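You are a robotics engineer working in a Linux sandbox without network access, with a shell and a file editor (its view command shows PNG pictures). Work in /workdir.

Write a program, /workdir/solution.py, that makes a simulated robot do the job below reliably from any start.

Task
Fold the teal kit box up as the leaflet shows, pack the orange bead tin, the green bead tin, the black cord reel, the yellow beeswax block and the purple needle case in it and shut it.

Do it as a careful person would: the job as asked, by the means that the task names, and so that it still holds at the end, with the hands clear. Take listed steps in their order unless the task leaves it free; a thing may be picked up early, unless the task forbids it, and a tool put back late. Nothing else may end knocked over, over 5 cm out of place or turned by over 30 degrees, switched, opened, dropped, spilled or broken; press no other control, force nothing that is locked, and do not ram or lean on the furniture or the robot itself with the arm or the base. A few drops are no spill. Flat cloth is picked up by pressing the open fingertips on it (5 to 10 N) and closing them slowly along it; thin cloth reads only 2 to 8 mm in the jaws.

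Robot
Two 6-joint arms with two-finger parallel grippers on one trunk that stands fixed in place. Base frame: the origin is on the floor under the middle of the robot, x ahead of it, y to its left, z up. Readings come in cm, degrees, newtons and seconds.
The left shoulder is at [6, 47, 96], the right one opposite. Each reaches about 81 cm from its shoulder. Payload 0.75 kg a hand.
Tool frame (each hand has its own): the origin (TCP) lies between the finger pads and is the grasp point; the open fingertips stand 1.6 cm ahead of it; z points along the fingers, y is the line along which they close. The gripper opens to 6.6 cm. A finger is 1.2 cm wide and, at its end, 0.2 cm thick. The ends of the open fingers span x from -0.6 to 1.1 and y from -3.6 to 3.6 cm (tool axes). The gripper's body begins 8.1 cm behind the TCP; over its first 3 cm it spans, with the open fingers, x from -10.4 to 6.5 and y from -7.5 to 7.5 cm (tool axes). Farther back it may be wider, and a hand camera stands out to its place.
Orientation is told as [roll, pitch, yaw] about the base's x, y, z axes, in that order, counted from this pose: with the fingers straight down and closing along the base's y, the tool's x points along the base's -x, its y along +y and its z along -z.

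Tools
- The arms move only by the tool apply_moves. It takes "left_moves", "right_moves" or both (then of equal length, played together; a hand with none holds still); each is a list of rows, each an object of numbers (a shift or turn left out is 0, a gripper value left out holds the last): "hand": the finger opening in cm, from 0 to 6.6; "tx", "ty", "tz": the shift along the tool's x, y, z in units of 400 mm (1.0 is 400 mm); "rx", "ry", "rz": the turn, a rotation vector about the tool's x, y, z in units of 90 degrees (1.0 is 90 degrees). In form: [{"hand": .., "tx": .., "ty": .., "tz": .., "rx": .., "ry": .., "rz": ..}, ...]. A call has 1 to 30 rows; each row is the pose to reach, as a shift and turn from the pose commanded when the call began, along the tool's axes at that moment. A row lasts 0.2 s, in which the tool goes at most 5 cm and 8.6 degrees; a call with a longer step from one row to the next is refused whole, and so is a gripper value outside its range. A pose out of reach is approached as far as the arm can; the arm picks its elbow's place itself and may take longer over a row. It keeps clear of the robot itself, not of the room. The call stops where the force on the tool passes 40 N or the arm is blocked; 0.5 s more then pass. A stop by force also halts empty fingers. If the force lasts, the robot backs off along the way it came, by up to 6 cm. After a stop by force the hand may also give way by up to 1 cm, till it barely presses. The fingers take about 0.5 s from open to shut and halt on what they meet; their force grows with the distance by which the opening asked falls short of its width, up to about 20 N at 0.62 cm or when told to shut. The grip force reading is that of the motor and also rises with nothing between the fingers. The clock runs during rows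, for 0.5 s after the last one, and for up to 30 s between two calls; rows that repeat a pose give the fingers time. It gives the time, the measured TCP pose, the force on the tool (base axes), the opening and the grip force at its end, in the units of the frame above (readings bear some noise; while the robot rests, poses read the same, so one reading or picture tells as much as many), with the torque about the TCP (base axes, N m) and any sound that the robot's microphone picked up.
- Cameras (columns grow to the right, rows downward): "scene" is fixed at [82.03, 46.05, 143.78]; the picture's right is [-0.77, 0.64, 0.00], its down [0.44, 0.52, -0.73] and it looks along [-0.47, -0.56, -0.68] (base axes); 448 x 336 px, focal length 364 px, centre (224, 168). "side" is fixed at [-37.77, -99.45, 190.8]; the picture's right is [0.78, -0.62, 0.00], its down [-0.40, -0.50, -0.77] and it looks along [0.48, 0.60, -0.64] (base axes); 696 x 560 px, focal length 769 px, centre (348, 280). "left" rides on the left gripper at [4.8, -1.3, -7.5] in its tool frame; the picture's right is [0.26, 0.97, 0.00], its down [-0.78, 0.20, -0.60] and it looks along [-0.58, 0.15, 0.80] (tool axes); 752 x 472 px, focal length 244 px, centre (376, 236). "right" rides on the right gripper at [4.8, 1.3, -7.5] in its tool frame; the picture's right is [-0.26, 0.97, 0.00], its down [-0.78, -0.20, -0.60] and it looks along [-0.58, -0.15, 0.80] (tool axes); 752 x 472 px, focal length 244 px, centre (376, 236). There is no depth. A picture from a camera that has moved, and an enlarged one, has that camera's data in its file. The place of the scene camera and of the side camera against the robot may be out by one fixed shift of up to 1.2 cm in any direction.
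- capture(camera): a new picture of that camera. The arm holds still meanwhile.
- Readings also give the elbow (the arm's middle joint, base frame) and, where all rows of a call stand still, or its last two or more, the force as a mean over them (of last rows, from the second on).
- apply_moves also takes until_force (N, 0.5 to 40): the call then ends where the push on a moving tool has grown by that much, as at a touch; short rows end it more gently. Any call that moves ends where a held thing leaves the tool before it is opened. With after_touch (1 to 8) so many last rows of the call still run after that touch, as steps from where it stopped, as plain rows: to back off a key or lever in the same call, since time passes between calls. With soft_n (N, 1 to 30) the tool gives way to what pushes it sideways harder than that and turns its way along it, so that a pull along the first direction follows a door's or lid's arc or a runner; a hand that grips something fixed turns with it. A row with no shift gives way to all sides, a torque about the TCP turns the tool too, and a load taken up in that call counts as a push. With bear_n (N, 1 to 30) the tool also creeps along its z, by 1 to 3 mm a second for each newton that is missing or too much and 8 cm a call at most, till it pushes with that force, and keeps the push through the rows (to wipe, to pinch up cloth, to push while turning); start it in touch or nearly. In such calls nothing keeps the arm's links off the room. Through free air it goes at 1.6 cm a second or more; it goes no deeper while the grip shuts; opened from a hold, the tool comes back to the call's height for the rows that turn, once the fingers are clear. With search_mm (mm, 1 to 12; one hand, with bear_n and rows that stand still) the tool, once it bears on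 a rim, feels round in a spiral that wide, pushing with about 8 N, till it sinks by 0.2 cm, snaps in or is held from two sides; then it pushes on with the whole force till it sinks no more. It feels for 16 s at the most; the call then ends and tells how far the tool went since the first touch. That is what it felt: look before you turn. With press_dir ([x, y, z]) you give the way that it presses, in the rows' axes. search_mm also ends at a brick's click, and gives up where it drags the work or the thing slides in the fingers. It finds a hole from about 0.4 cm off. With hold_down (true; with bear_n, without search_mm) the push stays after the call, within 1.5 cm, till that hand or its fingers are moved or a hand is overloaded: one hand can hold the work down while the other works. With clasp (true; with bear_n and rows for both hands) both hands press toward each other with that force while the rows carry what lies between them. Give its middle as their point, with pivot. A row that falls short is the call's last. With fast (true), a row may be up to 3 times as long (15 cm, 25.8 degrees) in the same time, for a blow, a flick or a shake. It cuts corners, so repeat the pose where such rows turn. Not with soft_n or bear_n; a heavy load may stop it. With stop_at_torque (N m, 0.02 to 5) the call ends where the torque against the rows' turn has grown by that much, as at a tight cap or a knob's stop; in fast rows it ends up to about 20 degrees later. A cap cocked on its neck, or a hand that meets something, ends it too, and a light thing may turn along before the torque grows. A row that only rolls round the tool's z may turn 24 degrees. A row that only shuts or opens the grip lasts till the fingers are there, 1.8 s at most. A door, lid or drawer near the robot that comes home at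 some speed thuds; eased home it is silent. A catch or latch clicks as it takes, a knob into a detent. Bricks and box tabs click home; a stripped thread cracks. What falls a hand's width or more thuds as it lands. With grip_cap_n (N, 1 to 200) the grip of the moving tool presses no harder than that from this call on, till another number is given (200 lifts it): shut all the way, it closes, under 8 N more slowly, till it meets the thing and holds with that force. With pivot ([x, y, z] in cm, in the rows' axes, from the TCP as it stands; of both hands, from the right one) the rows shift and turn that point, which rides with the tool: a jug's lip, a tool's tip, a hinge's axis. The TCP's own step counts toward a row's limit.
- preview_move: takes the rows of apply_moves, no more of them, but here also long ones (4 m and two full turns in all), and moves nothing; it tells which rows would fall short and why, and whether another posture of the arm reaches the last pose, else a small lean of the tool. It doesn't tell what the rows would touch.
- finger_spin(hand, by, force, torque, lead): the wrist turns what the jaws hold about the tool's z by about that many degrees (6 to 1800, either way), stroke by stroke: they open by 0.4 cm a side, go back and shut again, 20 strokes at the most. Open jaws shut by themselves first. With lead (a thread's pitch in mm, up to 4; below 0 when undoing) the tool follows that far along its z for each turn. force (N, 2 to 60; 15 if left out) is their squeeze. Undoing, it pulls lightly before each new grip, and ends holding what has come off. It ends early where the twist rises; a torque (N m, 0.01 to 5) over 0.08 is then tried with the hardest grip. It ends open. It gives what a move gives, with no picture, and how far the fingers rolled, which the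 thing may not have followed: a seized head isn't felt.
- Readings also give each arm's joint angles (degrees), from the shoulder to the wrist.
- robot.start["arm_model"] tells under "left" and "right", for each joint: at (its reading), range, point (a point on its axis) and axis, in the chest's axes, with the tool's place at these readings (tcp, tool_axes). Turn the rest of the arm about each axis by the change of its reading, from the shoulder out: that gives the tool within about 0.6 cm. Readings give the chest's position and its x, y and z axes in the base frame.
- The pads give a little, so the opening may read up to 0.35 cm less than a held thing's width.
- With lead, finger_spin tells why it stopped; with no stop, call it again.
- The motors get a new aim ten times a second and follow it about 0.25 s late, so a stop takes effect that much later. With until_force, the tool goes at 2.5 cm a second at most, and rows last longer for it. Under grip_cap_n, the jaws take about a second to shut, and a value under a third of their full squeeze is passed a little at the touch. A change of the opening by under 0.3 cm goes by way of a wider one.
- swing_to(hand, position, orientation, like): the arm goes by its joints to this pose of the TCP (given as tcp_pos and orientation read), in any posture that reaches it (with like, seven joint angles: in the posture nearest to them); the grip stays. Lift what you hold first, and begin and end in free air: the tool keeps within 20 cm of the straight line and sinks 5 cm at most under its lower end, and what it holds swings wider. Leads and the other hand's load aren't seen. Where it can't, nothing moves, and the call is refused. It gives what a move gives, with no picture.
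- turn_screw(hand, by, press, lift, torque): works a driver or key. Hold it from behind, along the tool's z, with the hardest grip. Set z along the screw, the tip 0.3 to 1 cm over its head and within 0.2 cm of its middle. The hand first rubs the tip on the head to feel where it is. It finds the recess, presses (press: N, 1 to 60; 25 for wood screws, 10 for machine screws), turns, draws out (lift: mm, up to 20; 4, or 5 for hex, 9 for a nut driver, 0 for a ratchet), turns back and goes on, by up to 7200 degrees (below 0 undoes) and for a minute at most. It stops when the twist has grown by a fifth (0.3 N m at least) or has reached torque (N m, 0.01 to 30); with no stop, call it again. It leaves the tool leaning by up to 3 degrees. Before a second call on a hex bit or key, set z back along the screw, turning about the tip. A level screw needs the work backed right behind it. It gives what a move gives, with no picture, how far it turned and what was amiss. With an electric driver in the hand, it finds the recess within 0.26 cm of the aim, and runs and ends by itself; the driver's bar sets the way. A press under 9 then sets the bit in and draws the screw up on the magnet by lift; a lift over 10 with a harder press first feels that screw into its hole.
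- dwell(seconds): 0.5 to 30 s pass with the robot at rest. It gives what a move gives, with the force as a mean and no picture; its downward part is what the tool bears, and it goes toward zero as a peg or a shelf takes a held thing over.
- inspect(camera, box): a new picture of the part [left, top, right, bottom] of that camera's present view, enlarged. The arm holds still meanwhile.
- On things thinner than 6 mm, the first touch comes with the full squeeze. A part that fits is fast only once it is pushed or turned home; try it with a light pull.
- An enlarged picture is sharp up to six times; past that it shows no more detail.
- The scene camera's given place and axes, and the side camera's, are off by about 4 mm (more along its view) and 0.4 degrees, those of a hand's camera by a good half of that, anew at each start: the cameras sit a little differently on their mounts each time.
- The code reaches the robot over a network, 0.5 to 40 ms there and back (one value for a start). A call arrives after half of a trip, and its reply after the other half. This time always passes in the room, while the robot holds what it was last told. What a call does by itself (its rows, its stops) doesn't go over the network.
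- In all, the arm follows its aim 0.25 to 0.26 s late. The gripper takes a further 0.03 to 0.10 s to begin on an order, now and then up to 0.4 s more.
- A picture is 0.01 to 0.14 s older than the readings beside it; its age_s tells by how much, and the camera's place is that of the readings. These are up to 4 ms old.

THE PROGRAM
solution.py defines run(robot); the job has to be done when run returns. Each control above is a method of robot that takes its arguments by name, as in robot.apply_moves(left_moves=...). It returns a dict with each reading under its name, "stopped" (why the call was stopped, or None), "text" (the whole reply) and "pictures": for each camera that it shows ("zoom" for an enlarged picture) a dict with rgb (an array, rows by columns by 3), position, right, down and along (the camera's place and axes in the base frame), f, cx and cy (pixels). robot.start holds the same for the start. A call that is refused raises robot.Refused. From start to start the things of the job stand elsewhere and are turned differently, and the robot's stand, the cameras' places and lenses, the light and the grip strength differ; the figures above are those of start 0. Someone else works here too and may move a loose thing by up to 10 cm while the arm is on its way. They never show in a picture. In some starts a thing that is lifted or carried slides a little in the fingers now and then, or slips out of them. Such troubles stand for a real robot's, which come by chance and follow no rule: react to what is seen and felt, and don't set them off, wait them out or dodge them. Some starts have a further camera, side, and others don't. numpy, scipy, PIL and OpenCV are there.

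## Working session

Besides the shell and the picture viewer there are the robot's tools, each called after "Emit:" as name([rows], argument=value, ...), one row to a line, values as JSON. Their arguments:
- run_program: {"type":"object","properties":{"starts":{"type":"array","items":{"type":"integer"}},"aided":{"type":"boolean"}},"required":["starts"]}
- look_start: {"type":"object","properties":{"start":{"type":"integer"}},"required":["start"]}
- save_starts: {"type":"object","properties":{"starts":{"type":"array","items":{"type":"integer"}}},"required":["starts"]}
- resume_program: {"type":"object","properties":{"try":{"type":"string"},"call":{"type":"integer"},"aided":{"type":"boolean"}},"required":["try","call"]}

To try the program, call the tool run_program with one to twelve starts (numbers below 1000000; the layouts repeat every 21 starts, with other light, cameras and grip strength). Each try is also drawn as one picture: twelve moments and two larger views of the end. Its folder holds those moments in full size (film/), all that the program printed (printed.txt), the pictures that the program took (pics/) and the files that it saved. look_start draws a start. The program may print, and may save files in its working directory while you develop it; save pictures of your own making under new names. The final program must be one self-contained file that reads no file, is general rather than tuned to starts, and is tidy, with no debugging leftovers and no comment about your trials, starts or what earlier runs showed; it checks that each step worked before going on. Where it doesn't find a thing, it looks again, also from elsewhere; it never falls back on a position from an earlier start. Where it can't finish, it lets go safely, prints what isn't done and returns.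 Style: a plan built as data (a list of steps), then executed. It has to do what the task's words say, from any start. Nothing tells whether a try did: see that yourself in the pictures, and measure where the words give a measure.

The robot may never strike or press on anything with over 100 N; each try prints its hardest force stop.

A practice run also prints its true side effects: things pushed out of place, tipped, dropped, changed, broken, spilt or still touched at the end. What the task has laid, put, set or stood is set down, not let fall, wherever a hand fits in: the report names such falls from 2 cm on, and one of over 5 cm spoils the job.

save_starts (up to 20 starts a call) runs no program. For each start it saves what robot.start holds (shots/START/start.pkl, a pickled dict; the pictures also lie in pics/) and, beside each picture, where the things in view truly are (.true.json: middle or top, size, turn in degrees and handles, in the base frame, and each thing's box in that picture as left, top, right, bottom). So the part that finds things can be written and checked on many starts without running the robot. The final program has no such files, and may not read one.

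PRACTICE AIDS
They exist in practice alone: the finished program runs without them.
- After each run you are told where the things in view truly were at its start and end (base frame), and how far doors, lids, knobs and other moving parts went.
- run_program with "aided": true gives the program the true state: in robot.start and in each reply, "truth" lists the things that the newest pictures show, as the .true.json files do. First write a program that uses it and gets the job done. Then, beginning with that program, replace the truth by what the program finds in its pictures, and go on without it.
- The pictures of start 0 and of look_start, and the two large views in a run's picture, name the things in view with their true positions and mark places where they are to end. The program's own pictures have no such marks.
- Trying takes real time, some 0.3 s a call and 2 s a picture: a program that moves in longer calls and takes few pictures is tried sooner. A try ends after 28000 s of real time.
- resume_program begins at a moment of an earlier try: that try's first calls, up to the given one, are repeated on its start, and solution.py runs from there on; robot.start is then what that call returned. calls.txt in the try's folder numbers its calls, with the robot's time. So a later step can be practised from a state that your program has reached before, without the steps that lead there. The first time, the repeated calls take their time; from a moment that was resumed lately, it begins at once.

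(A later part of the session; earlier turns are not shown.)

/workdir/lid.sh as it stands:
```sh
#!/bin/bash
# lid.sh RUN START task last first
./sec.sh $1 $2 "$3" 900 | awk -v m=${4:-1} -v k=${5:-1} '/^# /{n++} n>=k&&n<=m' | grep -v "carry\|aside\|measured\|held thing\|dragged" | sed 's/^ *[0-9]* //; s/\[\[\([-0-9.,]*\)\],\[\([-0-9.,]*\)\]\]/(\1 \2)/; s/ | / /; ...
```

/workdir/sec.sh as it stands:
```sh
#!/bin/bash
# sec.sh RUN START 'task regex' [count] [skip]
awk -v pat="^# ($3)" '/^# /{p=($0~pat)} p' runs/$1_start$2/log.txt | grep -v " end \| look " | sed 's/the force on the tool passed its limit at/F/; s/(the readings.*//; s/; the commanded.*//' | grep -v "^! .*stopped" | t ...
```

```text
truly, parts that move: teal kit box left front ear turns from 90 (shut) to 0 (open) degrees: -0 at the start, -26.2 to 141.6 on the way, 89.5 at the end; teal kit box inner wall turns from 90 (shut) to 0 (open) degrees: 0 at the start, -5.1 to 102.6 on the way, 96.8 at the end; teal kit box left side turns from 90 (shut) to 0 (open) degrees: 0 at the start, -0.2 to 145.3 on the way, 88.6 at the end; teal kit box wall top turns from 90 (shut) to 0 (open) degrees: 0 at the start, 0 to 119.9 on the way, 82.2 at the end; teal kit box left back ear turns from 90 (shut) to 0 (open) degrees: 0 at the start, -26.1 to 135.8 on the way, 81.7 at the end; teal kit box front wall turns from 90 (shut) to 0 (open) degrees: -0 at the start, -0.1 to 93.7 on the way, 89.4 at the end; teal kit box left lid wing turns from 90 (shut) to 0 (open) degrees: 0 at the start, -0.1 to 172 on the way, 98.9 at the end; teal kit box back wall turns from 90 (shut) to 0 (open) degrees: -0 at the start, -1.2 to 30 on the way, 29.1 at the end
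! LS-1 ! LS-0 LS29 LS67 LS81 LS85 RS6 RS24 RS27 RS68 RS76 RS83 ! LF77 RF75 LB80 LB80 LB80 LB80 RB88 WT10 WT27 ! WT30 WT44 WT62 FW31 IW96 LB79 LB80 LW37 LW68 LW99 RW56 RW81 RW103 ! FL2 ! FL8 FL58 BW30 yellow+ purple- purple- purple- purple- purple- purple- purple- TROUBLE the purple needle case doesn't stay as it should | calls 903 t 1628 real 1751 cpu 32

start 3: the program ran to its end; ended at 1378 s after 810 calls; force stops 1, the hardest at 40 N; side effects: none; picture: runs/091_start3/film.png
truly, at the start (base frame, cm): teal kit box middle [35.6, 11.0, 74.1], turned -89.0 degrees; orange bead tin middle [34.8, -16.9, 75.0], turned -18.0 degrees; teal kit box inside top [35.8, 11.0, 74.3], turned -89.0 degrees; green bead tin middle [42.7, -15.4, 75.0], turned -104.0 degrees; black cord reel middle [27.5, -23.8, 75.1], turned -6.0 degrees; yellow beeswax block middle [47.7, -5.3, 74.9], turned -157.0 degrees; purple needle case middle [58.3, -11.0, 74.8], turned -4.0 degrees; teal kit box right side middle [35.8, 0.2, 74.1], turned to 0.0 degrees (shut 90.0, open 0.0); teal kit box front wall middle [27.1, 10.8, 74.1], turned to -0.0 degrees (shut 90.0, open 0.0); teal kit box wall top middle [24.6, 10.8, 74.1], turned to -0.0 degrees (shut 90.0, open 0.0); teal kit box right front ear middle [27.1, 0.0, 74.1], turned to -0.0 degrees (shut 90.0, open 0.0); teal kit box back wall middle [44.2, 11.2, 74.1], turned to -0.0 degrees (shut 90.0, open 0.0); teal kit box inner wall middle [22.1, 10.7, 74.1], turned to 0.0 degrees (shut 90.0, open 0.0); teal kit box right back ear middle [44.3, 0.4, 74.1], turned to 0.0 degrees (shut 90.0, open 0.0); teal kit box left side middle [35.4, 21.8, 74.1], turned to 0.0 degrees (shut 90.0, open 0.0); teal kit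 box left front ear middle [26.7, 21.6, 74.1], turned to -0.0 degrees (shut 90.0, open 0.0)
truly, at the end (base frame, cm): teal kit box middle [33.3, 14.5, 74.1], turned 9.0 degrees; orange bead tin middle [28.9, 14.7, 75.3], turned -15.0 degrees; teal kit box inside top [33.3, 14.7, 74.3], turned 9.0 degrees; green bead tin middle [37.2, 16.3, 75.3], turned -86.0 degrees; black cord reel middle [32.3, 17.2, 75.4], turned 8.0 degrees; yellow beeswax block middle [29.8, 11.5, 75.2], turned -170.0 degrees; purple needle case middle [36.4, 13.1, 75.1], turned -171.0 degrees; teal kit box lid flap middle [32.4, 20.0, 90.3], turned to -34.4 degrees (shut 90.0, open 0.0); teal kit box lid middle [32.2, 21.5, 83.1], turned to 57.6 degrees (shut 90.0, open 0.0); teal kit box right lid wing middle [40.4, 21.2, 82.8], turned to 96.1 degrees (shut 90.0, open 0.0); teal kit box left lid wing middle [24.6, 18.8, 82.9], turned to 99.6 degrees (shut 90.0, open 0.0); teal kit box wall top middle [34.2, 8.5, 78.4], turned to 94.0 degrees (shut 90.0, open 0.0); teal kit box right back ear middle [38.5, 21.5, 76.3], turned to 88.7 degrees (shut 90.0, open 0.0); teal kit box right side middle [41.8, 15.8, 76.3], turned to 89.8 degrees (shut 90.0, open 0.0); teal kit box back wall middle [32.1, 22.2, 75.9], turned to 51.8 degrees (shut 90.0, open 0.0); teal kit box inner wall middle [34.1, 8.9, 76.3], turned to 85.1 degrees (shut 90.0, open 0.0)
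truly, parts that move: teal kit box right side turns from 90 (shut) to 0 (open) degrees: 0 at the start, 0 to 144.4 on the way, 89.8 at the end; teal kit box front wall turns from 90 (shut) to 0 (open) degrees: -0 at the start, -0.4 to 94.1 on the way, 89.3 at the end; teal kit box wall top turns from 90 (shut) to 0 (open) degrees: -0 at the start, -0.1 to 119.5 on the way, 94 at the end; teal kit box right front ear turns from 90 (shut) to 0 (open) degrees: -0 at the start, -22.2 to 141.4 on the way, 89.5 at the end; teal kit box back wall turns from 90 (shut) to 0 (open) degrees: -0 at the start, -0.2 to 51.8 on the way, 51.8 at the end; teal kit box inner wall turns from 90 (shut) to 0 (open) degrees: 0 at the start, -3.9 to 108.9 on the way, 85.1 at the end; teal kit box right back ear turns from 90 (shut) to 0 (open) degrees: 0 at the start, -22.1 to 150.3 on the way, 88.7 at the end; teal kit box left side turns from 90 (shut) to 0 (open) degrees: 0 at the start, 0 to 145.3 on the way, 89.8 at the end
LS23 LS67 LS82 RS20 RS33 RS68 RS81 RS85 RF89 LB85 RB83 RB88 LF75 WT3 WT23 WT23 WT36 WT59 FW31 IW96 LW7 ! LW59 LW100 RW34 RW68 RW85 FL30 FL54 BW37 yellow- yellow+ ! purple- purple- purple+ orange+ green+ black- black+ LID74 | calls 810 t 1378 real 1606 cpu 29

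start 4: the program ran to its end; ended at 693 s after 454 calls; force stops 1, the hardest at 44 N; side effects: kit green was dropped, not set down; green bead tin was let fall 5 cm into its place; picture: runs/091_start4/film.png
truly, at the start (base frame, cm): teal kit box middle [38.5, 36.5, 74.1], turned -134.0 degrees; orange bead tin middle [29.8, 1.4, 75.0], turned 157.0 degrees; teal kit box inside top [38.7, 36.4, 74.3], turned -134.0 degrees; green bead tin middle [28.3, 9.5, 75.0], turned -92.0 degrees; black cord reel middle [48.3, -4.1, 75.1], turned -46.0 degrees; yellow beeswax block middle [39.0, 2.6, 74.9], turned 6.0 degrees; purple needle case middle [55.3, -0.4, 74.8], turned -23.0 degrees; teal kit box right side middle [31.0, 28.8, 74.1], turned to 0.0 degrees (shut 90.0, open 0.0); teal kit box right back ear middle [37.1, 22.9, 74.1], turned to 0.0 degrees (shut 90.0, open 0.0); teal kit box back wall middle [44.7, 30.6, 74.1], turned to -0.0 degrees (shut 90.0, open 0.0); teal kit box right front ear middle [24.7, 34.9, 74.1], turned to -0.0 degrees (shut 90.0, open 0.0); teal kit box front wall middle [32.4, 42.5, 74.1], turned to -0.0 degrees (shut 90.0, open 0.0); teal kit box wall top middle [30.6, 44.2, 74.1], turned to -0.0 degrees (shut 90.0, open 0.0); teal kit box inner wall middle [28.8, 45.9, 74.1], turned to -0.0 degrees (shut 90.0, open 0.0); teal kit box right lid wing middle [43.8, 17.7, 74.1], turned to 0.0 degrees (shut 90.0, open 0.0); teal kit box lid middle [50.5, 24.9, 74.1], turned to -0.0 degrees (shut 90.0, open 0.0)
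truly, at the end (base frame, cm): teal kit box middle [47.1, 30.6, 74.2], turned -43.0 degrees; orange bead tin middle [29.8, 1.4, 75.0], turned 157.0 degrees; teal kit box inside top [47.2, 30.7, 74.3], turned -43.0 degrees; green bead tin middle [27.7, 14.4, 75.0], turned 111.0 degrees; black cord reel middle [48.3, -4.1, 75.1], turned -46.0 degrees; yellow beeswax block middle [39.0, 2.6, 74.9], turned 6.0 degrees; purple needle case middle [55.3, -0.4, 74.8], turned -23.0 degrees; teal kit box left back ear middle [46.6, 39.7, 76.6], turned to 83.4 degrees (shut 90.0, open 0.0); teal kit box left side middle [40.5, 36.7, 76.3], turned to 82.7 degrees (shut 90.0, open 0.0); teal kit box right back ear middle [56.1, 30.8, 76.6], turned to 84.9 degrees (shut 90.0, open 0.0); teal kit box left front ear middle [37.9, 30.0, 76.6], turned to 76.8 degrees (shut 90.0, open 0.0); teal kit box right side middle [53.7, 24.6, 76.3], turned to 83.1 degrees (shut 90.0, open 0.0); teal kit box right front ear middle [47.2, 21.4, 76.6], turned to 75.9 degrees (shut 90.0, open 0.0); teal kit box back wall middle [52.9, 36.9, 74.2], turned to -0.2 degrees (shut 90.0, open 0.0); teal kit box inner wall middle [39.0, 21.8, 76.7], turned to 1.4 degrees (shut 90.0, open 0.0); teal kit box front wall middle [41.3, 24.3, 74.2], turned to 0.0 degrees (shut 90.0, open 0.0)
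truly, parts that move: teal kit box right side turns from 90 (shut) to 0 (open) degrees: 0 at the start, 0 to 147.5 on the way, 83.1 at the end; teal kit box right back ear turns from 90 (shut) to 0 (open) degrees: 0 at the start, -32.4 to 145 on the way, 84.9 at the end; teal kit box back wall turns from 90 (shut) to 0 (open) degrees: -0 at the start, -0.3 to 0.3 on the way, -0.2 at the end; teal kit box right front ear turns from 90 (shut) to 0 (open) degrees: -0 at the start, -32.5 to 141.3 on the way, 75.9 at the end; teal kit box front wall turns from 90 (shut) to 0 (open) degrees: -0 at the start, -2.7 to 0.5 on the way, 0 at the end; teal kit box wall top turns from 90 (shut) to 0 (open) degrees: -0 at the start, -0 to 115.7 on the way, 62.6 at the end; teal kit box inner wall turns from 90 (shut) to 0 (open) degrees: -0 at the start, -2 to 12.4 on the way, 1.4 at the end; teal kit box right lid wing turns from 90 (shut) to 0 (open) degrees: 0 at the start, 0 to 0 on the way, 0 at the end
RS31 RS68 RS80 RS88 LS33 LS68 LS82 LF78 RF78 LB85 RB86 WT6 ! WT-1 WT24 WT52 ! FW-1 ! FW-1 ! FW-1 ! FW-1 ! FW-1 TROUBLE the front wall doesn't stay as it should | calls 454 t 693 real 862 cpu 23

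start 5: the program ran to its end; ended at 1142 s after 700 calls; force stops 3, the hardest at 44 N; side effects: none; picture: runs/091_start5/film.png
truly, at the start (base frame, cm): teal kit box middle [32.5, 8.8, 74.1], turned -62.0 degrees; orange bead tin middle [37.0, -17.2, 75.0], turned -82.0 degrees; teal kit box inside top [32.7, 8.9, 74.3], turned -62.0 degrees; green bead tin middle [37.1, -9.6, 75.0], turned 110.0 degrees; black cord reel middle [29.6, -15.2, 75.1], turned -127.0 degrees; yellow beeswax block middle [43.7, -10.1, 74.9], turned -125.0 degrees; purple needle case middle [52.0, -6.6, 74.8], turned 171.0 degrees; teal kit box front wall middle [25.0, 4.7, 74.1], turned to -0.0 degrees (shut 90.0, open 0.0); teal kit box wall top middle [22.8, 3.5, 74.1], turned to -0.0 degrees (shut 90.0, open 0.0); teal kit box inner wall middle [20.7, 2.4, 74.1], turned to -0.0 degrees (shut 90.0, open 0.0); teal kit box left front ear middle [19.7, 14.1, 74.1], turned to -0.0 degrees (shut 90.0, open 0.0); teal kit box left side middle [27.4, 18.3, 74.1], turned to 0.0 degrees (shut 90.0, open 0.0); teal kit box right front ear middle [30.0, -4.9, 74.1], turned to -0.0 degrees (shut 90.0, open 0.0); teal kit box right side middle [37.7, -0.7, 74.1], turned to 0.0 degrees (shut 90.0, open 0.0); teal kit box back wall middle [40.1, 12.9, 74.1], turned to -0.0 degrees (shut 90.0, open 0.0); teal kit box left back ear middle [34.9, 22.3, 74.1], turned to 0.0 degrees (shut 90.0, open 0.0)
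truly, at the end (base frame, cm): teal kit box middle [35.8, 7.2, 74.1], turned -40.0 degrees; orange bead tin middle [37.0, -17.2, 75.0], turned -82.0 degrees; teal kit box inside top [35.9, 7.3, 74.3], turned -40.0 degrees; green bead tin middle [51.3, -17.3, 75.0], turned 112.0 degrees; black cord reel middle [31.4, -5.0, 75.1], turned -118.0 degrees; yellow beeswax block middle [36.2, -10.0, 74.9], turned -135.0 degrees; purple needle case middle [52.0, -6.6, 74.8], turned 171.0 degrees; teal kit box lid flap middle [48.1, 21.9, 85.7], turned to 53.3 degrees (shut 90.0, open 0.0); teal kit box left lid wing middle [38.6, 22.9, 81.8], turned to 99.1 degrees (shut 90.0, open 0.0); teal kit box lid middle [45.1, 18.3, 80.4], turned to -0.3 degrees (shut 90.0, open 0.0); teal kit box right lid wing middle [50.8, 12.6, 81.8], turned to 98.0 degrees (shut 90.0, open 0.0); teal kit box left back ear middle [35.1, 16.0, 76.3], turned to 84.8 degrees (shut 90.0, open 0.0); teal kit box back wall middle [41.0, 13.4, 75.5], turned to 37.6 degrees (shut 90.0, open 0.0); teal kit box right back ear middle [44.6, 8.0, 76.3], turned to 85.7 degrees (shut 90.0, open 0.0); teal kit box wall top middle [31.9, 2.5, 78.4], turned to 93.5 degrees (shut 90.0, open 0.0); teal kit box left side middle [29.1, 12.8, 76.3], turned to 89.6 degrees (shut 90.0, open 0.0)
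truly, parts that move: teal kit box front wall turns from 90 (shut) to 0 (open) degrees: -0 at the start, -0.2 to 92.2 on the way, 89.3 at the end; teal kit box wall top turns from 90 (shut) to 0 (open) degrees: -0 at the start, -0 to 107.4 on the way, 93.5 at the end; teal kit box inner wall turns from 90 (shut) to 0 (open) degrees: -0 at the start, -2.9 to 108.6 on the way, 85.5 at the end; teal kit box left front ear turns from 90 (shut) to 0 (open) degrees: -0 at the start, -26 to 142.4 on the way, 89.5 at the end; teal kit box left side turns from 90 (shut) to 0 (open) degrees: 0 at the start, 0 to 145.4 on the way, 89.6 at the end; teal kit box right front ear turns from 90 (shut) to 0 (open) degrees: -0 at the start, -44.9 to 141.8 on the way, 89.5 at the end; teal kit box right side turns from 90 (shut) to 0 (open) degrees: 0 at the start, 0 to 150.5 on the way, 90.1 at the end; teal kit box back wall turns from 90 (shut) to 0 (open) degrees: -0 at the start, -0.3 to 37.6 on the way, 37.6 at the end
LS23 LS68 LS83 RS20 RS68 RS81 RS79 LF79 ! RF47 RF79 LB85 RB86 ! WT2 ! WT11 WT51 FW25 IW96 LW6 LW66 LW101 RW41 RW68 RW98 FL35 FL55 BW35 yellow- yellow- yellow- yellow- yellow- yellow- yellow- TROUBLE the yellow beeswax block doesn't stay as it should | calls 700 t 1142 real 1312 cpu 28

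start 6: the program ran to its end; ended at 1626 s after 1044 calls; force stops 1, the hardest at 47 N; side effects: none; picture: runs/091_start6/film.png
truly, at the start (base frame, cm): teal kit box middle [31.4, 16.9, 74.1], turned -77.0 degrees; orange bead tin middle [27.1, -2.8, 75.0], turned 76.0 degrees; teal kit box inside top [31.6, 17.0, 74.3], turned -77.0 degrees; green bead tin middle [58.4, -7.3, 75.0], turned -67.0 degrees; black cord reel middle [35.0, -1.8, 75.1], turned 0.0 degrees; yellow beeswax block middle [49.3, 0.8, 74.9], turned -68.0 degrees; purple needle case middle [49.7, -5.7, 74.8], turned -168.0 degrees; teal kit box right front ear middle [25.3, 4.4, 74.1], turned to -0.0 degrees (shut 90.0, open 0.0); teal kit box right side middle [33.9, 6.4, 74.1], turned to 0.0 degrees (shut 90.0, open 0.0); teal kit box right back ear middle [42.2, 8.4, 74.1], turned to 0.0 degrees (shut 90.0, open 0.0); teal kit box front wall middle [23.0, 14.9, 74.1], turned to -0.0 degrees (shut 90.0, open 0.0); teal kit box back wall middle [39.7, 18.9, 74.1], turned to -0.0 degrees (shut 90.0, open 0.0); teal kit box left side middle [28.9, 27.4, 74.1], turned to 0.0 degrees (shut 90.0, open 0.0); teal kit box wall top middle [20.6, 14.4, 74.1], turned to -0.0 degrees (shut 90.0, open 0.0); teal kit box inner wall middle [18.2, 13.8, 74.1], turned to -0.0 degrees (shut 90.0, open 0.0); teal kit box left front ear middle [20.3, 25.4, 74.1], turned to -0.0 degrees (shut 90.0, open 0.0)
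truly, at the end (base frame, cm): teal kit box middle [33.2, 15.1, 74.1], turned 5.0 degrees; orange bead tin middle [29.0, 16.7, 75.3], turned 21.0 degrees; teal kit box inside top [33.2, 15.3, 74.3], turned 5.0 degrees; green bead tin middle [37.1, 18.0, 75.3], turned -59.0 degrees; black cord reel middle [32.6, 18.0, 75.4], turned -2.0 degrees; yellow beeswax block middle [29.6, 13.1, 75.2], turned 5.0 degrees; purple needle case middle [36.2, 13.4, 75.1], turned -177.0 degrees; teal kit box lid flap middle [32.5, 22.7, 90.9], turned to -4.8 degrees (shut 90.0, open 0.0); teal kit box left lid wing middle [24.5, 21.2, 83.5], turned to 92.2 degrees (shut 90.0, open 0.0); teal kit box lid middle [32.4, 23.5, 83.4], turned to 45.9 degrees (shut 90.0, open 0.0); teal kit box right lid wing middle [40.4, 22.6, 83.5], turned to 102.9 degrees (shut 90.0, open 0.0); teal kit box wall top middle [33.7, 9.1, 78.5], turned to 88.7 degrees (shut 90.0, open 0.0); teal kit box left side middle [24.6, 14.4, 76.3], turned to 91.6 degrees (shut 90.0, open 0.0); teal kit box left back ear middle [26.5, 20.7, 76.2], turned to 89.0 degrees (shut 90.0, open 0.0); teal kit box left front ear middle [27.8, 8.6, 76.2], turned to 89.6 degrees (shut 90.0, open 0.0); teal kit box back wall middle [32.5, 22.9, 75.8], turned to 51.1 degrees (shut 90.0, open 0.0)
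truly, parts that move: teal kit box right front ear turns from 90 (shut) to 0 (open) degrees: -0 at the start, -23.5 to 137.4 on the way, 89.6 at the end; teal kit box right side turns from 90 (shut) to 0 (open) degrees: 0 at the start, 0 to 147.2 on the way, 91.6 at the end; teal kit box right back ear turns from 90 (shut) to 0 (open) degrees: 0 at the start, -23.5 to 143.2 on the way, 88.1 at the end; teal kit box front wall turns from 90 (shut) to 0 (open) degrees: -0 at the start, -0.2 to 95.6 on the way, 89.3 at the end; teal kit box back wall turns from 90 (shut) to 0 (open) degrees: -0 at the start, -0.3 to 90.9 on the way, 51.1 at the end; teal kit box left side turns from 90 (shut) to 0 (open) degrees: 0 at the start, 0 to 143.7 on the way, 91.6 at the end; teal kit box wall top turns from 90 (shut) to 0 (open) degrees: -0 at the start, -0.1 to 113.3 on the way, 88.7 at the end; teal kit box inner wall turns from 90 (shut) to 0 (open) degrees: -0 at the start, -3.4 to 129.2 on the way, 90.3 at the end
RS31 RS69 RS83 LS32 LS67 LS78 LS84 LF77 RF74 LB89 RB83 RB85 WT6 WT28 WT60 ! FW0 FW31 IW96 LW7 LW65 LW99 RW57 RW78 RW103 FL40 FL55 BW38 yellow+ purple- purple+ orange+ green- green+ black+ ! LID18 ! LID33 ! LID48 ! LID47 ! LID47 TROUBLE the lid doesn't stay as it should | calls 1044 t 1626 real 1904 cpu 40

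start 8: the program ran to its end; ended at 1682 s after 1038 calls; force stops 0; side effects: none; picture: runs/091_start8/film.png
truly, at the start (base frame, cm): teal kit box middle [44.7, 16.6, 74.1], turned -168.0 degrees; orange bead tin middle [41.9, -20.4, 75.0], turned -39.0 degrees; teal kit box inside top [44.7, 16.4, 74.3], turned -168.0 degrees; green bead tin middle [35.8, -13.6, 75.0], turned 60.0 degrees; black cord reel middle [48.5, -15.3, 75.1], turned 62.0 degrees; yellow beeswax block middle [28.3, -16.6, 74.9], turned 92.0 degrees; purple needle case middle [55.7, -14.9, 74.8], turned -139.0 degrees; teal kit box right lid wing middle [38.8, -2.1, 74.1], turned to 0.0 degrees (shut 90.0, open 0.0); teal kit box lid flap middle [49.9, -7.1, 74.1], turned to 0.0 degrees (shut 90.0, open 0.0); teal kit box right back ear middle [36.0, 5.9, 74.1], turned to 0.0 degrees (shut 90.0, open 0.0); teal kit box right side middle [34.1, 14.2, 74.1], turned to 0.0 degrees (shut 90.0, open 0.0); teal kit box lid middle [48.3, 0.3, 74.1], turned to 0.0 degrees (shut 90.0, open 0.0); teal kit box right front ear middle [32.3, 22.8, 74.1], turned to -0.0 degrees (shut 90.0, open 0.0); teal kit box back wall middle [46.5, 8.2, 74.1], turned to -0.0 degrees (shut 90.0, open 0.0); teal kit box front wall middle [42.8, 24.9, 74.1], turned to -0.0 degrees (shut 90.0, open 0.0); teal kit box left lid wing middle [57.9, 2.2, 74.1], turned to 0.0 degrees (shut 90.0, open 0.0)
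truly, at the end (base frame, cm): teal kit box middle [33.7, 15.1, 74.2], turned 0.0 degrees; orange bead tin middle [29.6, 17.1, 75.3], turned -14.0 degrees; teal kit box inside top [33.7, 15.2, 74.3], turned 0.0 degrees; green bead tin middle [38.0, 17.4, 75.3], turned 70.0 degrees; black cord reel middle [34.0, 17.4, 75.4], turned 148.0 degrees; yellow beeswax block middle [30.1, 12.6, 75.2], turned -180.0 degrees; purple needle case middle [36.6, 13.0, 75.2], turned -176.0 degrees; teal kit box lid flap middle [33.7, 20.1, 90.3], turned to -24.2 degrees (shut 90.0, open 0.0); teal kit box right lid wing middle [41.7, 20.5, 82.8], turned to 97.6 degrees (shut 90.0, open 0.0); teal kit box lid middle [33.7, 22.0, 83.1], turned to 57.7 degrees (shut 90.0, open 0.0); teal kit box left lid wing middle [25.7, 20.4, 82.8], turned to 98.6 degrees (shut 90.0, open 0.0); teal kit box right back ear middle [39.9, 21.3, 76.3], turned to 86.7 degrees (shut 90.0, open 0.0); teal kit box right side middle [42.4, 15.1, 76.3], turned to 89.8 degrees (shut 90.0, open 0.0); teal kit box back wall middle [33.7, 22.8, 75.9], turned to 52.6 degrees (shut 90.0, open 0.0); teal kit box wall top middle [33.7, 9.0, 78.4], turned to 95.0 degrees (shut 90.0, open 0.0); teal kit box left back ear middle [27.5, 21.3, 76.3], turned to 86.7 degrees (shut 90.0, open 0.0)
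truly, parts that move: teal kit box right lid wing turns from 90 (shut) to 0 (open) degrees: 0 at the start, 0 to 172 on the way, 97.6 at the end; teal kit box lid flap turns from 90 (shut) to 0 (open) degrees: 0 at the start, -75.5 to 108 on the way, -24.2 at the end; teal kit box right back ear turns from 90 (shut) to 0 (open) degrees: 0 at the start, -7.3 to 144.9 on the way, 86.7 at the end; teal kit box right side turns from 90 (shut) to 0 (open) degrees: 0 at the start, 0 to 131.6 on the way, 89.8 at the end; teal kit box lid turns from 90 (shut) to 0 (open) degrees: 0 at the start, -0.3 to 95.5 on the way, 57.7 at the end; teal kit box right front ear turns from 90 (shut) to 0 (open) degrees: -0 at the start, -8.9 to 143.8 on the way, 89.5 at the end; teal kit box back wall turns from 90 (shut) to 0 (open) degrees: -0 at the start, -0.4 to 61.3 on the way, 52.6 at the end; teal kit box front wall turns from 90 (shut) to 0 (open) degrees: -0 at the start, -0.1 to 93.6 on the way, 89.3 at the end
RS20 RS22 RS67 RS76 RS79 RS80 LS22 LS22 LS24 LS27 LS67 LS74 LS80 LF76 RF80 LB83 LB86 RB85 WT2 WT20 WT32 WT61 FW28 IW96 LW9 LW37 LW68 LW99 RW32 RW68 RW99 FL30 FL53 BW38 yellow+ purple+ ! orange- orange+ green+ black- black+ LID58 ! LID58 ! LID58 ! LID59 ! LID58 TROUBLE the lid doesn't stay as it should | calls 1038 t 1682 real 1904 cpu 33

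start 10: the program ran to its end; ended at 1505 s after 944 calls; force stops 0; side effects: none; picture: runs/091_start10/film.png
truly, at the start (base frame, cm): teal kit box middle [42.7, 25.4, 74.1], turned -87.0 degrees; orange bead tin middle [45.3, -0.5, 75.0], turned 97.0 degrees; teal kit box inside top [42.9, 25.4, 74.3], turned -87.0 degrees; green bead tin middle [40.0, 7.4, 75.0], turned -156.0 degrees; black cord reel middle [32.9, 2.1, 75.1], turned 39.0 degrees; yellow beeswax block middle [53.4, 5.7, 74.9], turned 90.0 degrees; purple needle case middle [60.7, 4.1, 74.8], turned 29.0 degrees; teal kit box left side middle [42.2, 36.2, 74.1], turned to 0.0 degrees (shut 90.0, open 0.0); teal kit box left back ear middle [50.7, 36.6, 74.1], turned to 0.0 degrees (shut 90.0, open 0.0); teal kit box back wall middle [51.3, 25.9, 74.1], turned to -0.0 degrees (shut 90.0, open 0.0); teal kit box left lid wing middle [59.1, 36.0, 74.1], turned to 0.0 degrees (shut 90.0, open 0.0); teal kit box left front ear middle [33.4, 35.8, 74.1], turned to -0.0 degrees (shut 90.0, open 0.0); teal kit box lid middle [59.4, 26.3, 74.1], turned to -0.0 degrees (shut 90.0, open 0.0); teal kit box front wall middle [34.2, 25.0, 74.1], turned to -0.0 degrees (shut 90.0, open 0.0); teal kit box wall top middle [31.7, 24.9, 74.1], turned to -0.0 degrees (shut 90.0, open 0.0); teal kit box inner wall middle [29.3, 24.7, 74.1], turned to 0.0 degrees (shut 90.0, open 0.0)
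truly, at the end (base frame, cm): teal kit box middle [33.6, 15.9, 74.1], turned 1.0 degrees; orange bead tin middle [29.4, 19.5, 75.3], turned 88.0 degrees; teal kit box inside top [33.6, 16.1, 74.3], turned 1.0 degrees; green bead tin middle [37.5, 18.7, 75.3], turned -106.0 degrees; black cord reel middle [33.5, 19.0, 75.4], turned -54.0 degrees; yellow beeswax block middle [30.0, 14.0, 75.2], turned 178.0 degrees; purple needle case middle [36.8, 13.9, 75.1], turned 0.0 degrees; teal kit box lid flap middle [33.5, 21.1, 90.4], turned to -26.8 degrees (shut 90.0, open 0.0); teal kit box right lid wing middle [41.5, 21.5, 82.8], turned to 98.4 degrees (shut 90.0, open 0.0); teal kit box lid middle [33.5, 22.9, 83.1], turned to 57.5 degrees (shut 90.0, open 0.0); teal kit box left lid wing middle [25.4, 21.3, 82.8], turned to 90.4 degrees (shut 90.0, open 0.0); teal kit box right back ear middle [39.8, 22.2, 76.3], turned to 86.6 degrees (shut 90.0, open 0.0); teal kit box right side middle [42.3, 16.0, 76.3], turned to 89.6 degrees (shut 90.0, open 0.0); teal kit box back wall middle [33.5, 23.7, 75.9], turned to 52.4 degrees (shut 90.0, open 0.0); teal kit box wall top middle [33.7, 9.8, 78.4], turned to 93.2 degrees (shut 90.0, open 0.0); teal kit box right front ear middle [39.6, 9.9, 76.3], turned to 89.5 degrees (shut 90.0, open 0.0)
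truly, parts that move: teal kit box left side turns from 90 (shut) to 0 (open) degrees: 0 at the start, 0 to 146.4 on the way, 89.7 at the end; teal kit box left back ear turns from 90 (shut) to 0 (open) degrees: 0 at the start, -28 to 142.8 on the way, 86.6 at the end; teal kit box back wall turns from 90 (shut) to 0 (open) degrees: -0 at the start, -0.2 to 61.9 on the way, 52.4 at the end; teal kit box left lid wing turns from 90 (shut) to 0 (open) degrees: 0 at the start, 0 to 172 on the way, 90.4 at the end; teal kit box left front ear turns from 90 (shut) to 0 (open) degrees: -0 at the start, -27.9 to 143.8 on the way, 89.5 at the end; teal kit box lid turns from 90 (shut) to 0 (open) degrees: -0 at the start, -0.3 to 95.4 on the way, 57.5 at the end; teal kit box front wall turns from 90 (shut) to 0 (open) degrees: -0 at the start, -0.4 to 92.7 on the way, 89.3 at the end; teal kit box wall top turns from 90 (shut) to 0 (open) degrees: -0 at the start, -0.1 to 108.9 on the way, 93.2 at the end
LS21 LS68 LS80 LS87 RS19 RS37 RS68 RS76 RS82 LF79 RF75 LB84 RB84 WT12 WT25 WT53 FW30 IW96 LW6 LW65 LW100 RW35 RW68 RW99 FL30 FL54 ! BW-0 BW38 yellow+ purple- purple+ orange+ green+ black+ LID29 ! LID58 ! LID58 ! LID58 ! LID58 TROUBLE the lid doesn't stay as it should | calls 944 t 1505 real 1757 cpu 39

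start 12: the program ran to its end; ended at 1491 s after 857 calls; force stops 2, the hardest at 47 N; side effects: none; picture: runs/091_start12/film.png
truly, at the start (base frame, cm): teal kit box middle [44.4, 23.1, 74.1], turned 78.0 degrees; orange bead tin middle [27.3, 3.9, 75.0], turned 88.0 degrees; teal kit box inside top [44.2, 23.1, 74.3], turned 78.0 degrees; green bead tin middle [54.0, 1.7, 75.0], turned 72.0 degrees; black cord reel middle [38.1, -5.1, 75.1], turned -12.0 degrees; yellow beeswax block middle [51.2, -4.5, 74.9], turned -84.0 degrees; purple needle case middle [37.9, 1.9, 74.8], turned 83.0 degrees; teal kit box right side middle [46.7, 33.7, 74.1], turned to 0.0 degrees (shut 90.0, open 0.0); teal kit box right back ear middle [38.4, 35.5, 74.1], turned to 0.0 degrees (shut 90.0, open 0.0); teal kit box right front ear middle [55.3, 31.8, 74.1], turned to -0.0 degrees (shut 90.0, open 0.0); teal kit box back wall middle [36.0, 24.9, 74.1], turned to -0.0 degrees (shut 90.0, open 0.0); teal kit box front wall middle [52.7, 21.3, 74.1], turned to -0.0 degrees (shut 90.0, open 0.0); teal kit box right lid wing middle [29.9, 36.3, 74.1], turned to 0.0 degrees (shut 90.0, open 0.0); teal kit box wall top middle [55.2, 20.7, 74.1], turned to -0.0 degrees (shut 90.0, open 0.0); teal kit box lid middle [28.1, 26.7, 74.1], turned to -0.0 degrees (shut 90.0, open 0.0); teal kit box inner wall middle [57.6, 20.2, 74.1], turned to 0.0 degrees (shut 90.0, open 0.0)
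truly, at the end (base frame, cm): teal kit box middle [36.4, 13.5, 74.1], turned -3.0 degrees; orange bead tin middle [32.4, 16.1, 75.3], turned 118.0 degrees; teal kit box inside top [36.4, 13.6, 74.3], turned -3.0 degrees; green bead tin middle [40.5, 16.2, 75.3], turned 19.0 degrees; black cord reel middle [36.5, 16.0, 75.4], turned -13.0 degrees; yellow beeswax block middle [32.9, 12.4, 75.2], turned 178.0 degrees; purple needle case middle [39.5, 11.3, 75.1], turned 177.0 degrees; teal kit box lid middle [36.4, 14.2, 78.1], turned to 95.9 degrees (shut 90.0, open 0.0); teal kit box wall top middle [36.0, 7.4, 78.5], turned to 89.9 degrees (shut 90.0, open 0.0); teal kit box left lid wing middle [28.4, 14.5, 76.5], turned to 97.6 degrees (shut 90.0, open 0.0); teal kit box left side middle [27.7, 14.0, 76.3], turned to 89.8 degrees (shut 90.0, open 0.0); teal kit box inner wall middle [36.0, 7.8, 76.3], turned to 89.1 degrees (shut 90.0, open 0.0); teal kit box left front ear middle [30.1, 7.7, 76.3], turned to 89.5 degrees (shut 90.0, open 0.0); teal kit box lid flap middle [36.0, 8.2, 76.1], turned to 83.6 degrees (shut 90.0, open 0.0); teal kit box front wall middle [36.0, 7.0, 76.3], turned to 89.3 degrees (shut 90.0, open 0.0); teal kit box left back ear middle [30.5, 19.9, 76.3], turned to 89.3 degrees (shut 90.0, open 0.0)
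truly, parts that move: teal kit box right side turns from 90 (shut) to 0 (open) degrees: 0 at the start, 0 to 144.2 on the way, 89.8 at the end; teal kit box right back ear turns from 90 (shut) to 0 (open) degrees: 0 at the start, -23 to 146.4 on the way, 89.3 at the end; teal kit box right front ear turns from 90 (shut) to 0 (open) degrees: -0 at the start, -23 to 141.8 on the way, 89.5 at the end; teal kit box back wall turns from 90 (shut) to 0 (open) degrees: -0 at the start, -0.5 to 87.3 on the way, 87.3 at the end; teal kit box front wall turns from 90 (shut) to 0 (open) degrees: -0 at the start, -0.2 to 94.4 on the way, 89.3 at the end; teal kit box right lid wing turns from 90 (shut) to 0 (open) degrees: 0 at the start, 0 to 172 on the way, 98.8 at the end; teal kit box wall top turns from 90 (shut) to 0 (open) degrees: -0 at the start, -0 to 106.9 on the way, 89.9 at the end; teal kit box lid turns from 90 (shut) to 0 (open) degrees: -0 at the start, -0.7 to 95.9 on the way, 95.9 at the end
LS20 LS23 LS68 LS77 LS80 RS18 RS68 RS78 RS85 LF74 ! RF80 LB81 LB83 RB86 WT-1 WT9 WT20 WT57 ! FW0 FW32 IW96 LW18 LW68 LW98 RW34 RW68 RW100 FL34 FL54 ! BW-3 BW39 yellow+ purple+ orange+ green+ black+ LID92 | calls 857 t 1491 real 1706 cpu 34

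start 13: the program ran to its end; ended at 1595 s after 981 calls; force stops 2, the hardest at 51 N; side effects: none; picture: runs/091_start13/film.png
truly, at the start (base frame, cm): teal kit box middle [29.0, 26.6, 74.1], turned -111.0 degrees; orange bead tin middle [30.7, 2.8, 75.0], turned -114.0 degrees; teal kit box inside top [29.2, 26.5, 74.3], turned -111.0 degrees; green bead tin middle [37.9, 1.5, 75.0], turned 101.0 degrees; black cord reel middle [54.2, 1.9, 75.1], turned 154.0 degrees; yellow beeswax block middle [34.3, -5.1, 74.9], turned -125.0 degrees; purple needle case middle [26.8, 8.4, 74.8], turned -6.0 degrees; teal kit box right back ear middle [33.1, 13.4, 74.1], turned to 0.0 degrees (shut 90.0, open 0.0); teal kit box right lid wing middle [41.3, 11.4, 74.1], turned to 0.0 degrees (shut 90.0, open 0.0); teal kit box right side middle [25.1, 16.5, 74.1], turned to 0.0 degrees (shut 90.0, open 0.0); teal kit box right front ear middle [16.9, 19.6, 74.1], turned to -0.0 degrees (shut 90.0, open 0.0); teal kit box back wall middle [37.0, 23.5, 74.1], turned to -0.0 degrees (shut 90.0, open 0.0); teal kit box left side middle [32.9, 36.7, 74.1], turned to 0.0 degrees (shut 90.0, open 0.0); teal kit box lid middle [44.5, 20.6, 74.1], turned to -0.0 degrees (shut 90.0, open 0.0); teal kit box left front ear middle [24.7, 39.8, 74.1], turned to -0.0 degrees (shut 90.0, open 0.0); teal kit box front wall middle [21.0, 29.6, 74.1], turned to -0.0 degrees (shut 90.0, open 0.0)
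truly, at the end (base frame, cm): teal kit box middle [33.2, 12.5, 74.1], turned -7.0 degrees; orange bead tin middle [29.4, 15.9, 75.3], turned -159.0 degrees; teal kit box inside top [33.2, 12.6, 74.3], turned -7.0 degrees; green bead tin middle [37.3, 14.5, 75.3], turned -40.0 degrees; black cord reel middle [33.0, 15.1, 75.4], turned -172.0 degrees; yellow beeswax block middle [28.9, 10.8, 75.2], turned 172.0 degrees; purple needle case middle [35.5, 10.0, 75.1], turned -6.0 degrees; teal kit box lid flap middle [33.8, 17.7, 90.4], turned to -22.0 degrees (shut 90.0, open 0.0); teal kit box right lid wing middle [41.7, 17.0, 82.9], turned to 98.7 degrees (shut 90.0, open 0.0); teal kit box lid middle [34.0, 19.5, 83.1], turned to 56.8 degrees (shut 90.0, open 0.0); teal kit box left lid wing middle [25.8, 18.9, 82.9], turned to 94.2 degrees (shut 90.0, open 0.0); teal kit box right back ear middle [40.1, 17.9, 76.3], turned to 86.6 degrees (shut 90.0, open 0.0); teal kit box back wall middle [34.1, 20.2, 75.9], turned to 52.2 degrees (shut 90.0, open 0.0); teal kit box right side middle [41.8, 11.4, 76.3], turned to 89.6 degrees (shut 90.0, open 0.0); teal kit box left back ear middle [27.7, 19.4, 76.3], turned to 86.6 degrees (shut 90.0, open 0.0); teal kit box wall top middle [32.4, 6.4, 78.4], turned to 93.9 degrees (shut 90.0, open 0.0)
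truly, parts that move: teal kit box right back ear turns from 90 (shut) to 0 (open) degrees: 0 at the start, -23.2 to 141.4 on the way, 86.6 at the end; teal kit box right lid wing turns from 90 (shut) to 0 (open) degrees: 0 at the start, 0 to 172 on the way, 98.7 at the end; teal kit box right side turns from 90 (shut) to 0 (open) degrees: 0 at the start, 0 to 144.2 on the way, 89.6 at the end; teal kit box right front ear turns from 90 (shut) to 0 (open) degrees: -0 at the start, -23.2 to 141.4 on the way, 89.5 at the end; teal kit box back wall turns from 90 (shut) to 0 (open) degrees: -0 at the start, -0.3 to 61.8 on the way, 52.2 at the end; teal kit box left side turns from 90 (shut) to 0 (open) degrees: 0 at the start, 0 to 143.9 on the way, 89.6 at the end; teal kit box lid turns from 90 (shut) to 0 (open) degrees: -0 at the start, -0.6 to 94.3 on the way, 56.8 at the end; teal kit box left front ear turns from 90 (shut) to 0 (open) degrees: -0 at the start, -23.4 to 141.7 on the way, 89.5 at the end
LS30 LS67 LS79 LS63 LS85 RS32 RS68 RS76 RS85 LF79 RF78 LB84 RB83 ! RB82 RB85 WT8 WT27 WT60 FW34 IW96 ! LW3 LW58 LW93 RW8 RW66 RW100 FL54 BW19 BW29 yellow+ purple+ orange+ green+ black+ LID57 ! LID57 ! LID58 ! LID58 ! LID57 TROUBLE the lid doesn't stay as it should | calls 981 t 1595 real 1812 cpu 35

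start 14: the program ran to its end; ended at 1167 s after 698 calls; force stops 3, the hardest at 40 N; side effects: none; picture: runs/091_start14/film.png
truly, at the start (base frame, cm): teal kit box middle [34.4, 11.7, 74.1], turned -104.0 degrees; orange bead tin middle [36.0, -17.4, 75.0], turned -5.0 degrees; teal kit box inside top [34.6, 11.6, 74.3], turned -104.0 degrees; green bead tin middle [54.9, -18.4, 75.0], turned 14.0 degrees; black cord reel middle [27.7, -5.8, 75.1], turned -71.0 degrees; yellow beeswax block middle [27.3, -20.0, 74.9], turned 158.0 degrees; purple needle case middle [47.8, -20.7, 74.8], turned 73.0 degrees; teal kit box right side middle [31.9, 1.1, 74.1], turned to 0.0 degrees (shut 90.0, open 0.0); teal kit box back wall middle [42.8, 9.6, 74.1], turned to -0.0 degrees (shut 90.0, open 0.0); teal kit box right back ear middle [40.2, -0.8, 74.1], turned to 0.0 degrees (shut 90.0, open 0.0); teal kit box front wall middle [26.1, 13.7, 74.1], turned to -0.0 degrees (shut 90.0, open 0.0); teal kit box right front ear middle [23.4, 3.2, 74.1], turned to -0.0 degrees (shut 90.0, open 0.0); teal kit box wall top middle [23.7, 14.3, 74.1], turned to -0.0 degrees (shut 90.0, open 0.0); teal kit box left side middle [37.0, 22.2, 74.1], turned to 0.0 degrees (shut 90.0, open 0.0); teal kit box inner wall middle [21.3, 14.8, 74.1], turned to 0.0 degrees (shut 90.0, open 0.0); teal kit box lid middle [50.6, 7.8, 74.1], turned to -0.0 degrees (shut 90.0, open 0.0)
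truly, at the end (base frame, cm): teal kit box middle [33.5, 16.1, 74.1], turned -2.0 degrees; orange bead tin middle [28.6, 17.6, 75.3], turned 24.0 degrees; teal kit box inside top [33.5, 16.3, 74.3], turned -2.0 degrees; green bead tin middle [37.9, 17.2, 75.3], turned 46.0 degrees; black cord reel middle [32.1, 17.7, 76.1], turned -98.0 degrees; yellow beeswax block middle [29.9, 13.8, 75.2], turned 176.0 degrees; purple needle case middle [36.9, 13.8, 75.1], turned 178.0 degrees; teal kit box lid middle [33.5, 16.9, 78.6], turned to 91.2 degrees (shut 90.0, open 0.0); teal kit box wall top middle [33.3, 10.0, 78.4], turned to 93.8 degrees (shut 90.0, open 0.0); teal kit box lid flap middle [33.4, 10.9, 77.1], turned to 87.9 degrees (shut 90.0, open 0.0); teal kit box right lid wing middle [41.6, 16.3, 77.1], turned to 95.2 degrees (shut 90.0, open 0.0); teal kit box back wall middle [33.7, 22.7, 76.3], turned to 86.9 degrees (shut 90.0, open 0.0); teal kit box right back ear middle [39.9, 22.0, 76.3], turned to 89.3 degrees (shut 90.0, open 0.0); teal kit box left lid wing middle [25.6, 16.8, 77.1], turned to 98.9 degrees (shut 90.0, open 0.0); teal kit box inner wall middle [33.4, 10.4, 76.3], turned to 85.2 degrees (shut 90.0, open 0.0); teal kit box right side middle [42.2, 15.9, 76.3], turned to 89.8 degrees (shut 90.0, open 0.0)
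truly, parts that move: teal kit box right side turns from 90 (shut) to 0 (open) degrees: 0 at the start, 0 to 146.5 on the way, 89.8 at the end; teal kit box back wall turns from 90 (shut) to 0 (open) degrees: -0 at the start, -0.5 to 86.9 on the way, 86.9 at the end; teal kit box right back ear turns from 90 (shut) to 0 (open) degrees: 0 at the start, -27.9 to 140.7 on the way, 89.3 at the end; teal kit box front wall turns from 90 (shut) to 0 (open) degrees: -0 at the start, -0.4 to 92.9 on the way, 89.3 at the end; teal kit box right front ear turns from 90 (shut) to 0 (open) degrees: -0 at the start, -27.9 to 140.3 on the way, 89.5 at the end; teal kit box wall top turns from 90 (shut) to 0 (open) degrees: -0 at the start, -0 to 111.1 on the way, 93.8 at the end; teal kit box left side turns from 90 (shut) to 0 (open) degrees: 0 at the start, 0 to 147.5 on the way, 89.8 at the end; teal kit box inner wall turns from 90 (shut) to 0 (open) degrees: 0 at the start, -3.1 to 108.3 on the way, 85.2 at the end
LS35 LS68 LS85 RS32 RS68 RS80 RS87 LF81 RF76 LB86 RB85 WT10 WT19 WT33 WT57 FW31 IW96 LW64 LW100 RW64 RW96 FL36 FL55 BW38 yellow+ purple+ orange+ green+ black+ ! LID81 ! LID90 | calls 698 t 1167 real 1381 cpu 25
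```

```bash
cd /workdir; for s in 12 8 10 3; do echo "== $s"; ./lid.sh 091 $s 'lid' 1 | sed 's/BW[0-9]* LID/L/; s/@.*//; s/LS90 LF90//; s/RS90 RF90//' | grep -v "^route\|^hold"; done
```

```text
== 12
# lid call 801 t=1420
variant tip
over (-5.0,18.0 -0.2,13.5) w6.6 g0 F1/19 L6 FL52 
bend (-2.8,17.0 -0.2,13.9) w4.0 g0 F-2/18 L7 FL67 
bend (-3.3,16.7 -0.3,14.0) w4.0 g1 F-3/18 L8 FL73 
bend (-3.5,16.2 -0.5,14.0) w3.7 g1 F-1/18 L9 FL84 
bend (-3.3,15.9 -0.3,14.0) w3.5 g1 F2/18 L9 FL94 
bend (-3.1,15.3 -0.4,13.8) w3.1 g1 F4/19 L10 FL107 
bend (-2.4,15.0 -0.2,13.7) w2.5 g1 F4/18 L8 FL122 
lead 126 (-7.7,12.1 -5.2,12.1) LW98 RW99 w2.5 g4 F4/18 L34 FL125 
lead 144 (-9.7,9.1 -7.3,9.9) LW98 RW99 w2.5 g4 F3/18 L56 FL124 
lead 158 (-10.5,6.5 -8.3,7.9) LW98 RW99 w2.5 g3 F3/-4 L70 FL124 
lead 168 (-10.8,4.6 -8.9,6.4) LW98 RW99 w2.5 g3 F4/-2 L79 FL123 
home (-11.8,4.5 -9.0,5.3) LW98 RW99 w2.9 g0 F-3/-4 L89 FL89 
home (-12.8,5.0 -9.1,5.1) LW98 RW99 w3.6 g0 F-4/-3 L91 FL88 
home (-12.8,5.2 -9.2,4.5) LW98 RW99 w3.6 g0 F-2/-4 L94 FL86 
pressed (-12.7,4.9 -9.2,4.1) LW98 RW99 w3.6 g0 F6/-2 L96 FL84 
= est L92 FL61  LB84 LW98  RB87 RW100 
= tru L96 FL84  LB89 LW98  RB89 RW99 
== 8
# lid call 816 t=1414
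variant edge
over (-6.2,17.8 -1.4,13.2) w6.6 g0 F2/19 L8 FL53 
bend (-5.9,15.8 -1.3,13.0) w5.4 g1 F-5/23 L5 FL55 
bend (-5.7,14.6 -1.5,13.3) w4.4 g0 F-0/22 L6 FL55 
bend (-4.9,13.1 -1.5,13.3) w3.4 g0 F1/21 L6 FL55 
bend (-5.0,13.5 -1.5,13.1) w3.5 g4 F1/21 L6 FL47 
bend (-4.6,14.1 -1.6,13.3) w3.1 g2 F-2/22 L6 FL20 
bend (-3.8,14.5 -1.7,13.5) w2.3 g2 F-1/22 L7 FL-11 
lead 126 (-8.0,12.2 -5.4,12.2) LW99 RW98 w2.5 g2 F4/22 L31 FL-6 
lead 144 (-10.1,9.3 -7.7,10.2) LW99 RW98 w2.5 g2 F4/21 L50 FL-8 
lead 158 (-10.9,6.8 -8.8,8.2) LW99 RW98 w2.5 g1 F5/-4 L65 FL-10 
lead 168 (-10.9,4.8 -9.1,6.5) LW99 RW98 w2.5 g1 F4/-4 L80 FL-11 
home (-11.6,4.5 -8.7,5.4) LW99 RW98 w2.9 g2 F-2/-2 L87 FL-54 
home (-12.7,5.0 -8.9,5.1) LW99 RW98 w3.7 g2 F-1/-4 L86 FL-64 
home (-12.9,5.3 -9.2,4.5) LW99 RW98 w3.7 g2 F-2/-3 L92 FL-75 
pressed (-12.5,4.7 -8.9,4.0) LW99 RW98 w3.7 g1 F3/-2 L96 FL-76 
= est L58 FL106  LB90 LW98  RB86 RW96 
= tru L57 FL-26  LB90 LW99  RB87 RW98 
== 10
# lid call 701 t=1205
variant edge
over (-6.2,18.2 -1.4,13.6) w6.6 g0 F-3/21 L9 FL51 
bend (-6.1,16.5 -1.6,13.7) w5.3 g0 F1/20 L9 FL43 
bend (-5.7,14.6 -1.5,13.3) w4.4 g0 F-0/20 L9 FL48 
bend (-5.0,13.1 -1.5,13.3) w3.4 g1 F1/19 L10 FL56 
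bend (-5.1,13.7 -1.4,13.2) w3.6 g7 F5/20 L9 FL44 
bend (-4.4,13.9 -1.4,13.1) w3.1 g1 F-0/19 L9 FL15 
bend (-3.8,14.6 -1.3,13.4) w2.7 g1 F1/18 L5 FL-3 
lead 126 (-7.8,12.2 -5.3,12.3) LW100 RW99 w2.5 g1 F4/18 L31 FL-5 
lead 144 (-10.0,9.4 -7.6,10.2) LW100 RW99 w2.5 g2 F4/17 L50 FL-8 
lead 158 (-11.1,6.8 -8.9,8.1) LW100 RW99 w2.5 g1 F4/-4 L65 FL-10 
lead 168 (-10.9,4.8 -9.1,6.5) LW100 RW99 w2.5 g1 F4/-4 L80 FL-10 
home (-11.8,4.6 -9.0,5.5) LW99 RW99 w3.0 g2 F-2/-3 L86 FL-54 
home (-12.6,5.1 -8.9,5.2) LW99 RW99 w3.7 g2 F-1/-3 L87 FL-66 
home (-12.8,5.3 -9.2,4.5) LW99 RW99 w3.6 g2 F0/-3 L90 FL-82 
pressed (-12.4,4.8 -8.9,4.0) LW99 RW99 w3.6 g1 F4/-3 L95 FL-85 
= est L29 FL111  LB86 LW99  RB86 RW99 
= tru L57 FL-35  LB87 LW99  RB87 RW98 
== 3
# lid call 741 t=1289
variant edge
over (-6.1,18.1 -1.4,13.5) w6.6 g0 F-2/21 L8 FL52 
bend (-5.9,15.8 -1.2,13.0) w5.4 g0 F-3/20 L7 FL55 
bend (-5.6,14.7 -1.3,13.4) w4.4 g1 F-0/20 L7 FL61 
bend (-4.9,13.2 -1.5,13.4) w3.4 g0 F2/20 L7 FL55 
bend (-4.9,13.6 -1.3,13.1) w3.5 g4 F-0/19 L6 FL47 
bend (-4.4,14.1 -0.8,13.1) w3.6 g13 F1/20 L3 FL41 
bend (-4.0,14.6 -1.7,13.6) w2.5 g1 F-0/19 L7 FL-9 
lead 126 (-8.0,12.2 -5.4,12.2) LW100 RW96 w2.5 g1 F4/19 L32 FL-6 
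lead 144 (-10.1,9.4 -7.7,10.2) LW100 RW96 w2.5 g2 F4/19 L51 FL-7 
lead 158 (-10.9,6.7 -8.7,8.1) LW100 RW96 w2.5 g2 F4/-4 L68 FL-9 
lead 168 (-11.0,4.7 -9.2,6.4) LW100 RW96 w2.5 g1 F4/-4 L80 FL-11 
home (-11.9,4.7 -9.0,5.6) LW100 RW96 w2.9 g2 F-1/-3 L85 FL-52 
home (-12.6,5.0 -8.8,5.2) LW100 RW96 w3.7 g2 F-1/-3 L88 FL-63 
home (-12.9,5.3 -9.2,4.5) LW100 RW96 w3.7 g2 F-1/-3 L90 FL-81 
pressed (-12.6,4.7 -9.0,3.9) LW100 RW96 w3.7 g1 F4/-2 L96 FL-85 
= est L74 FL81  LB87 LW100  RB89 RW97 
= tru L58 FL-34  LB90 LW100  RB89 RW96 
```

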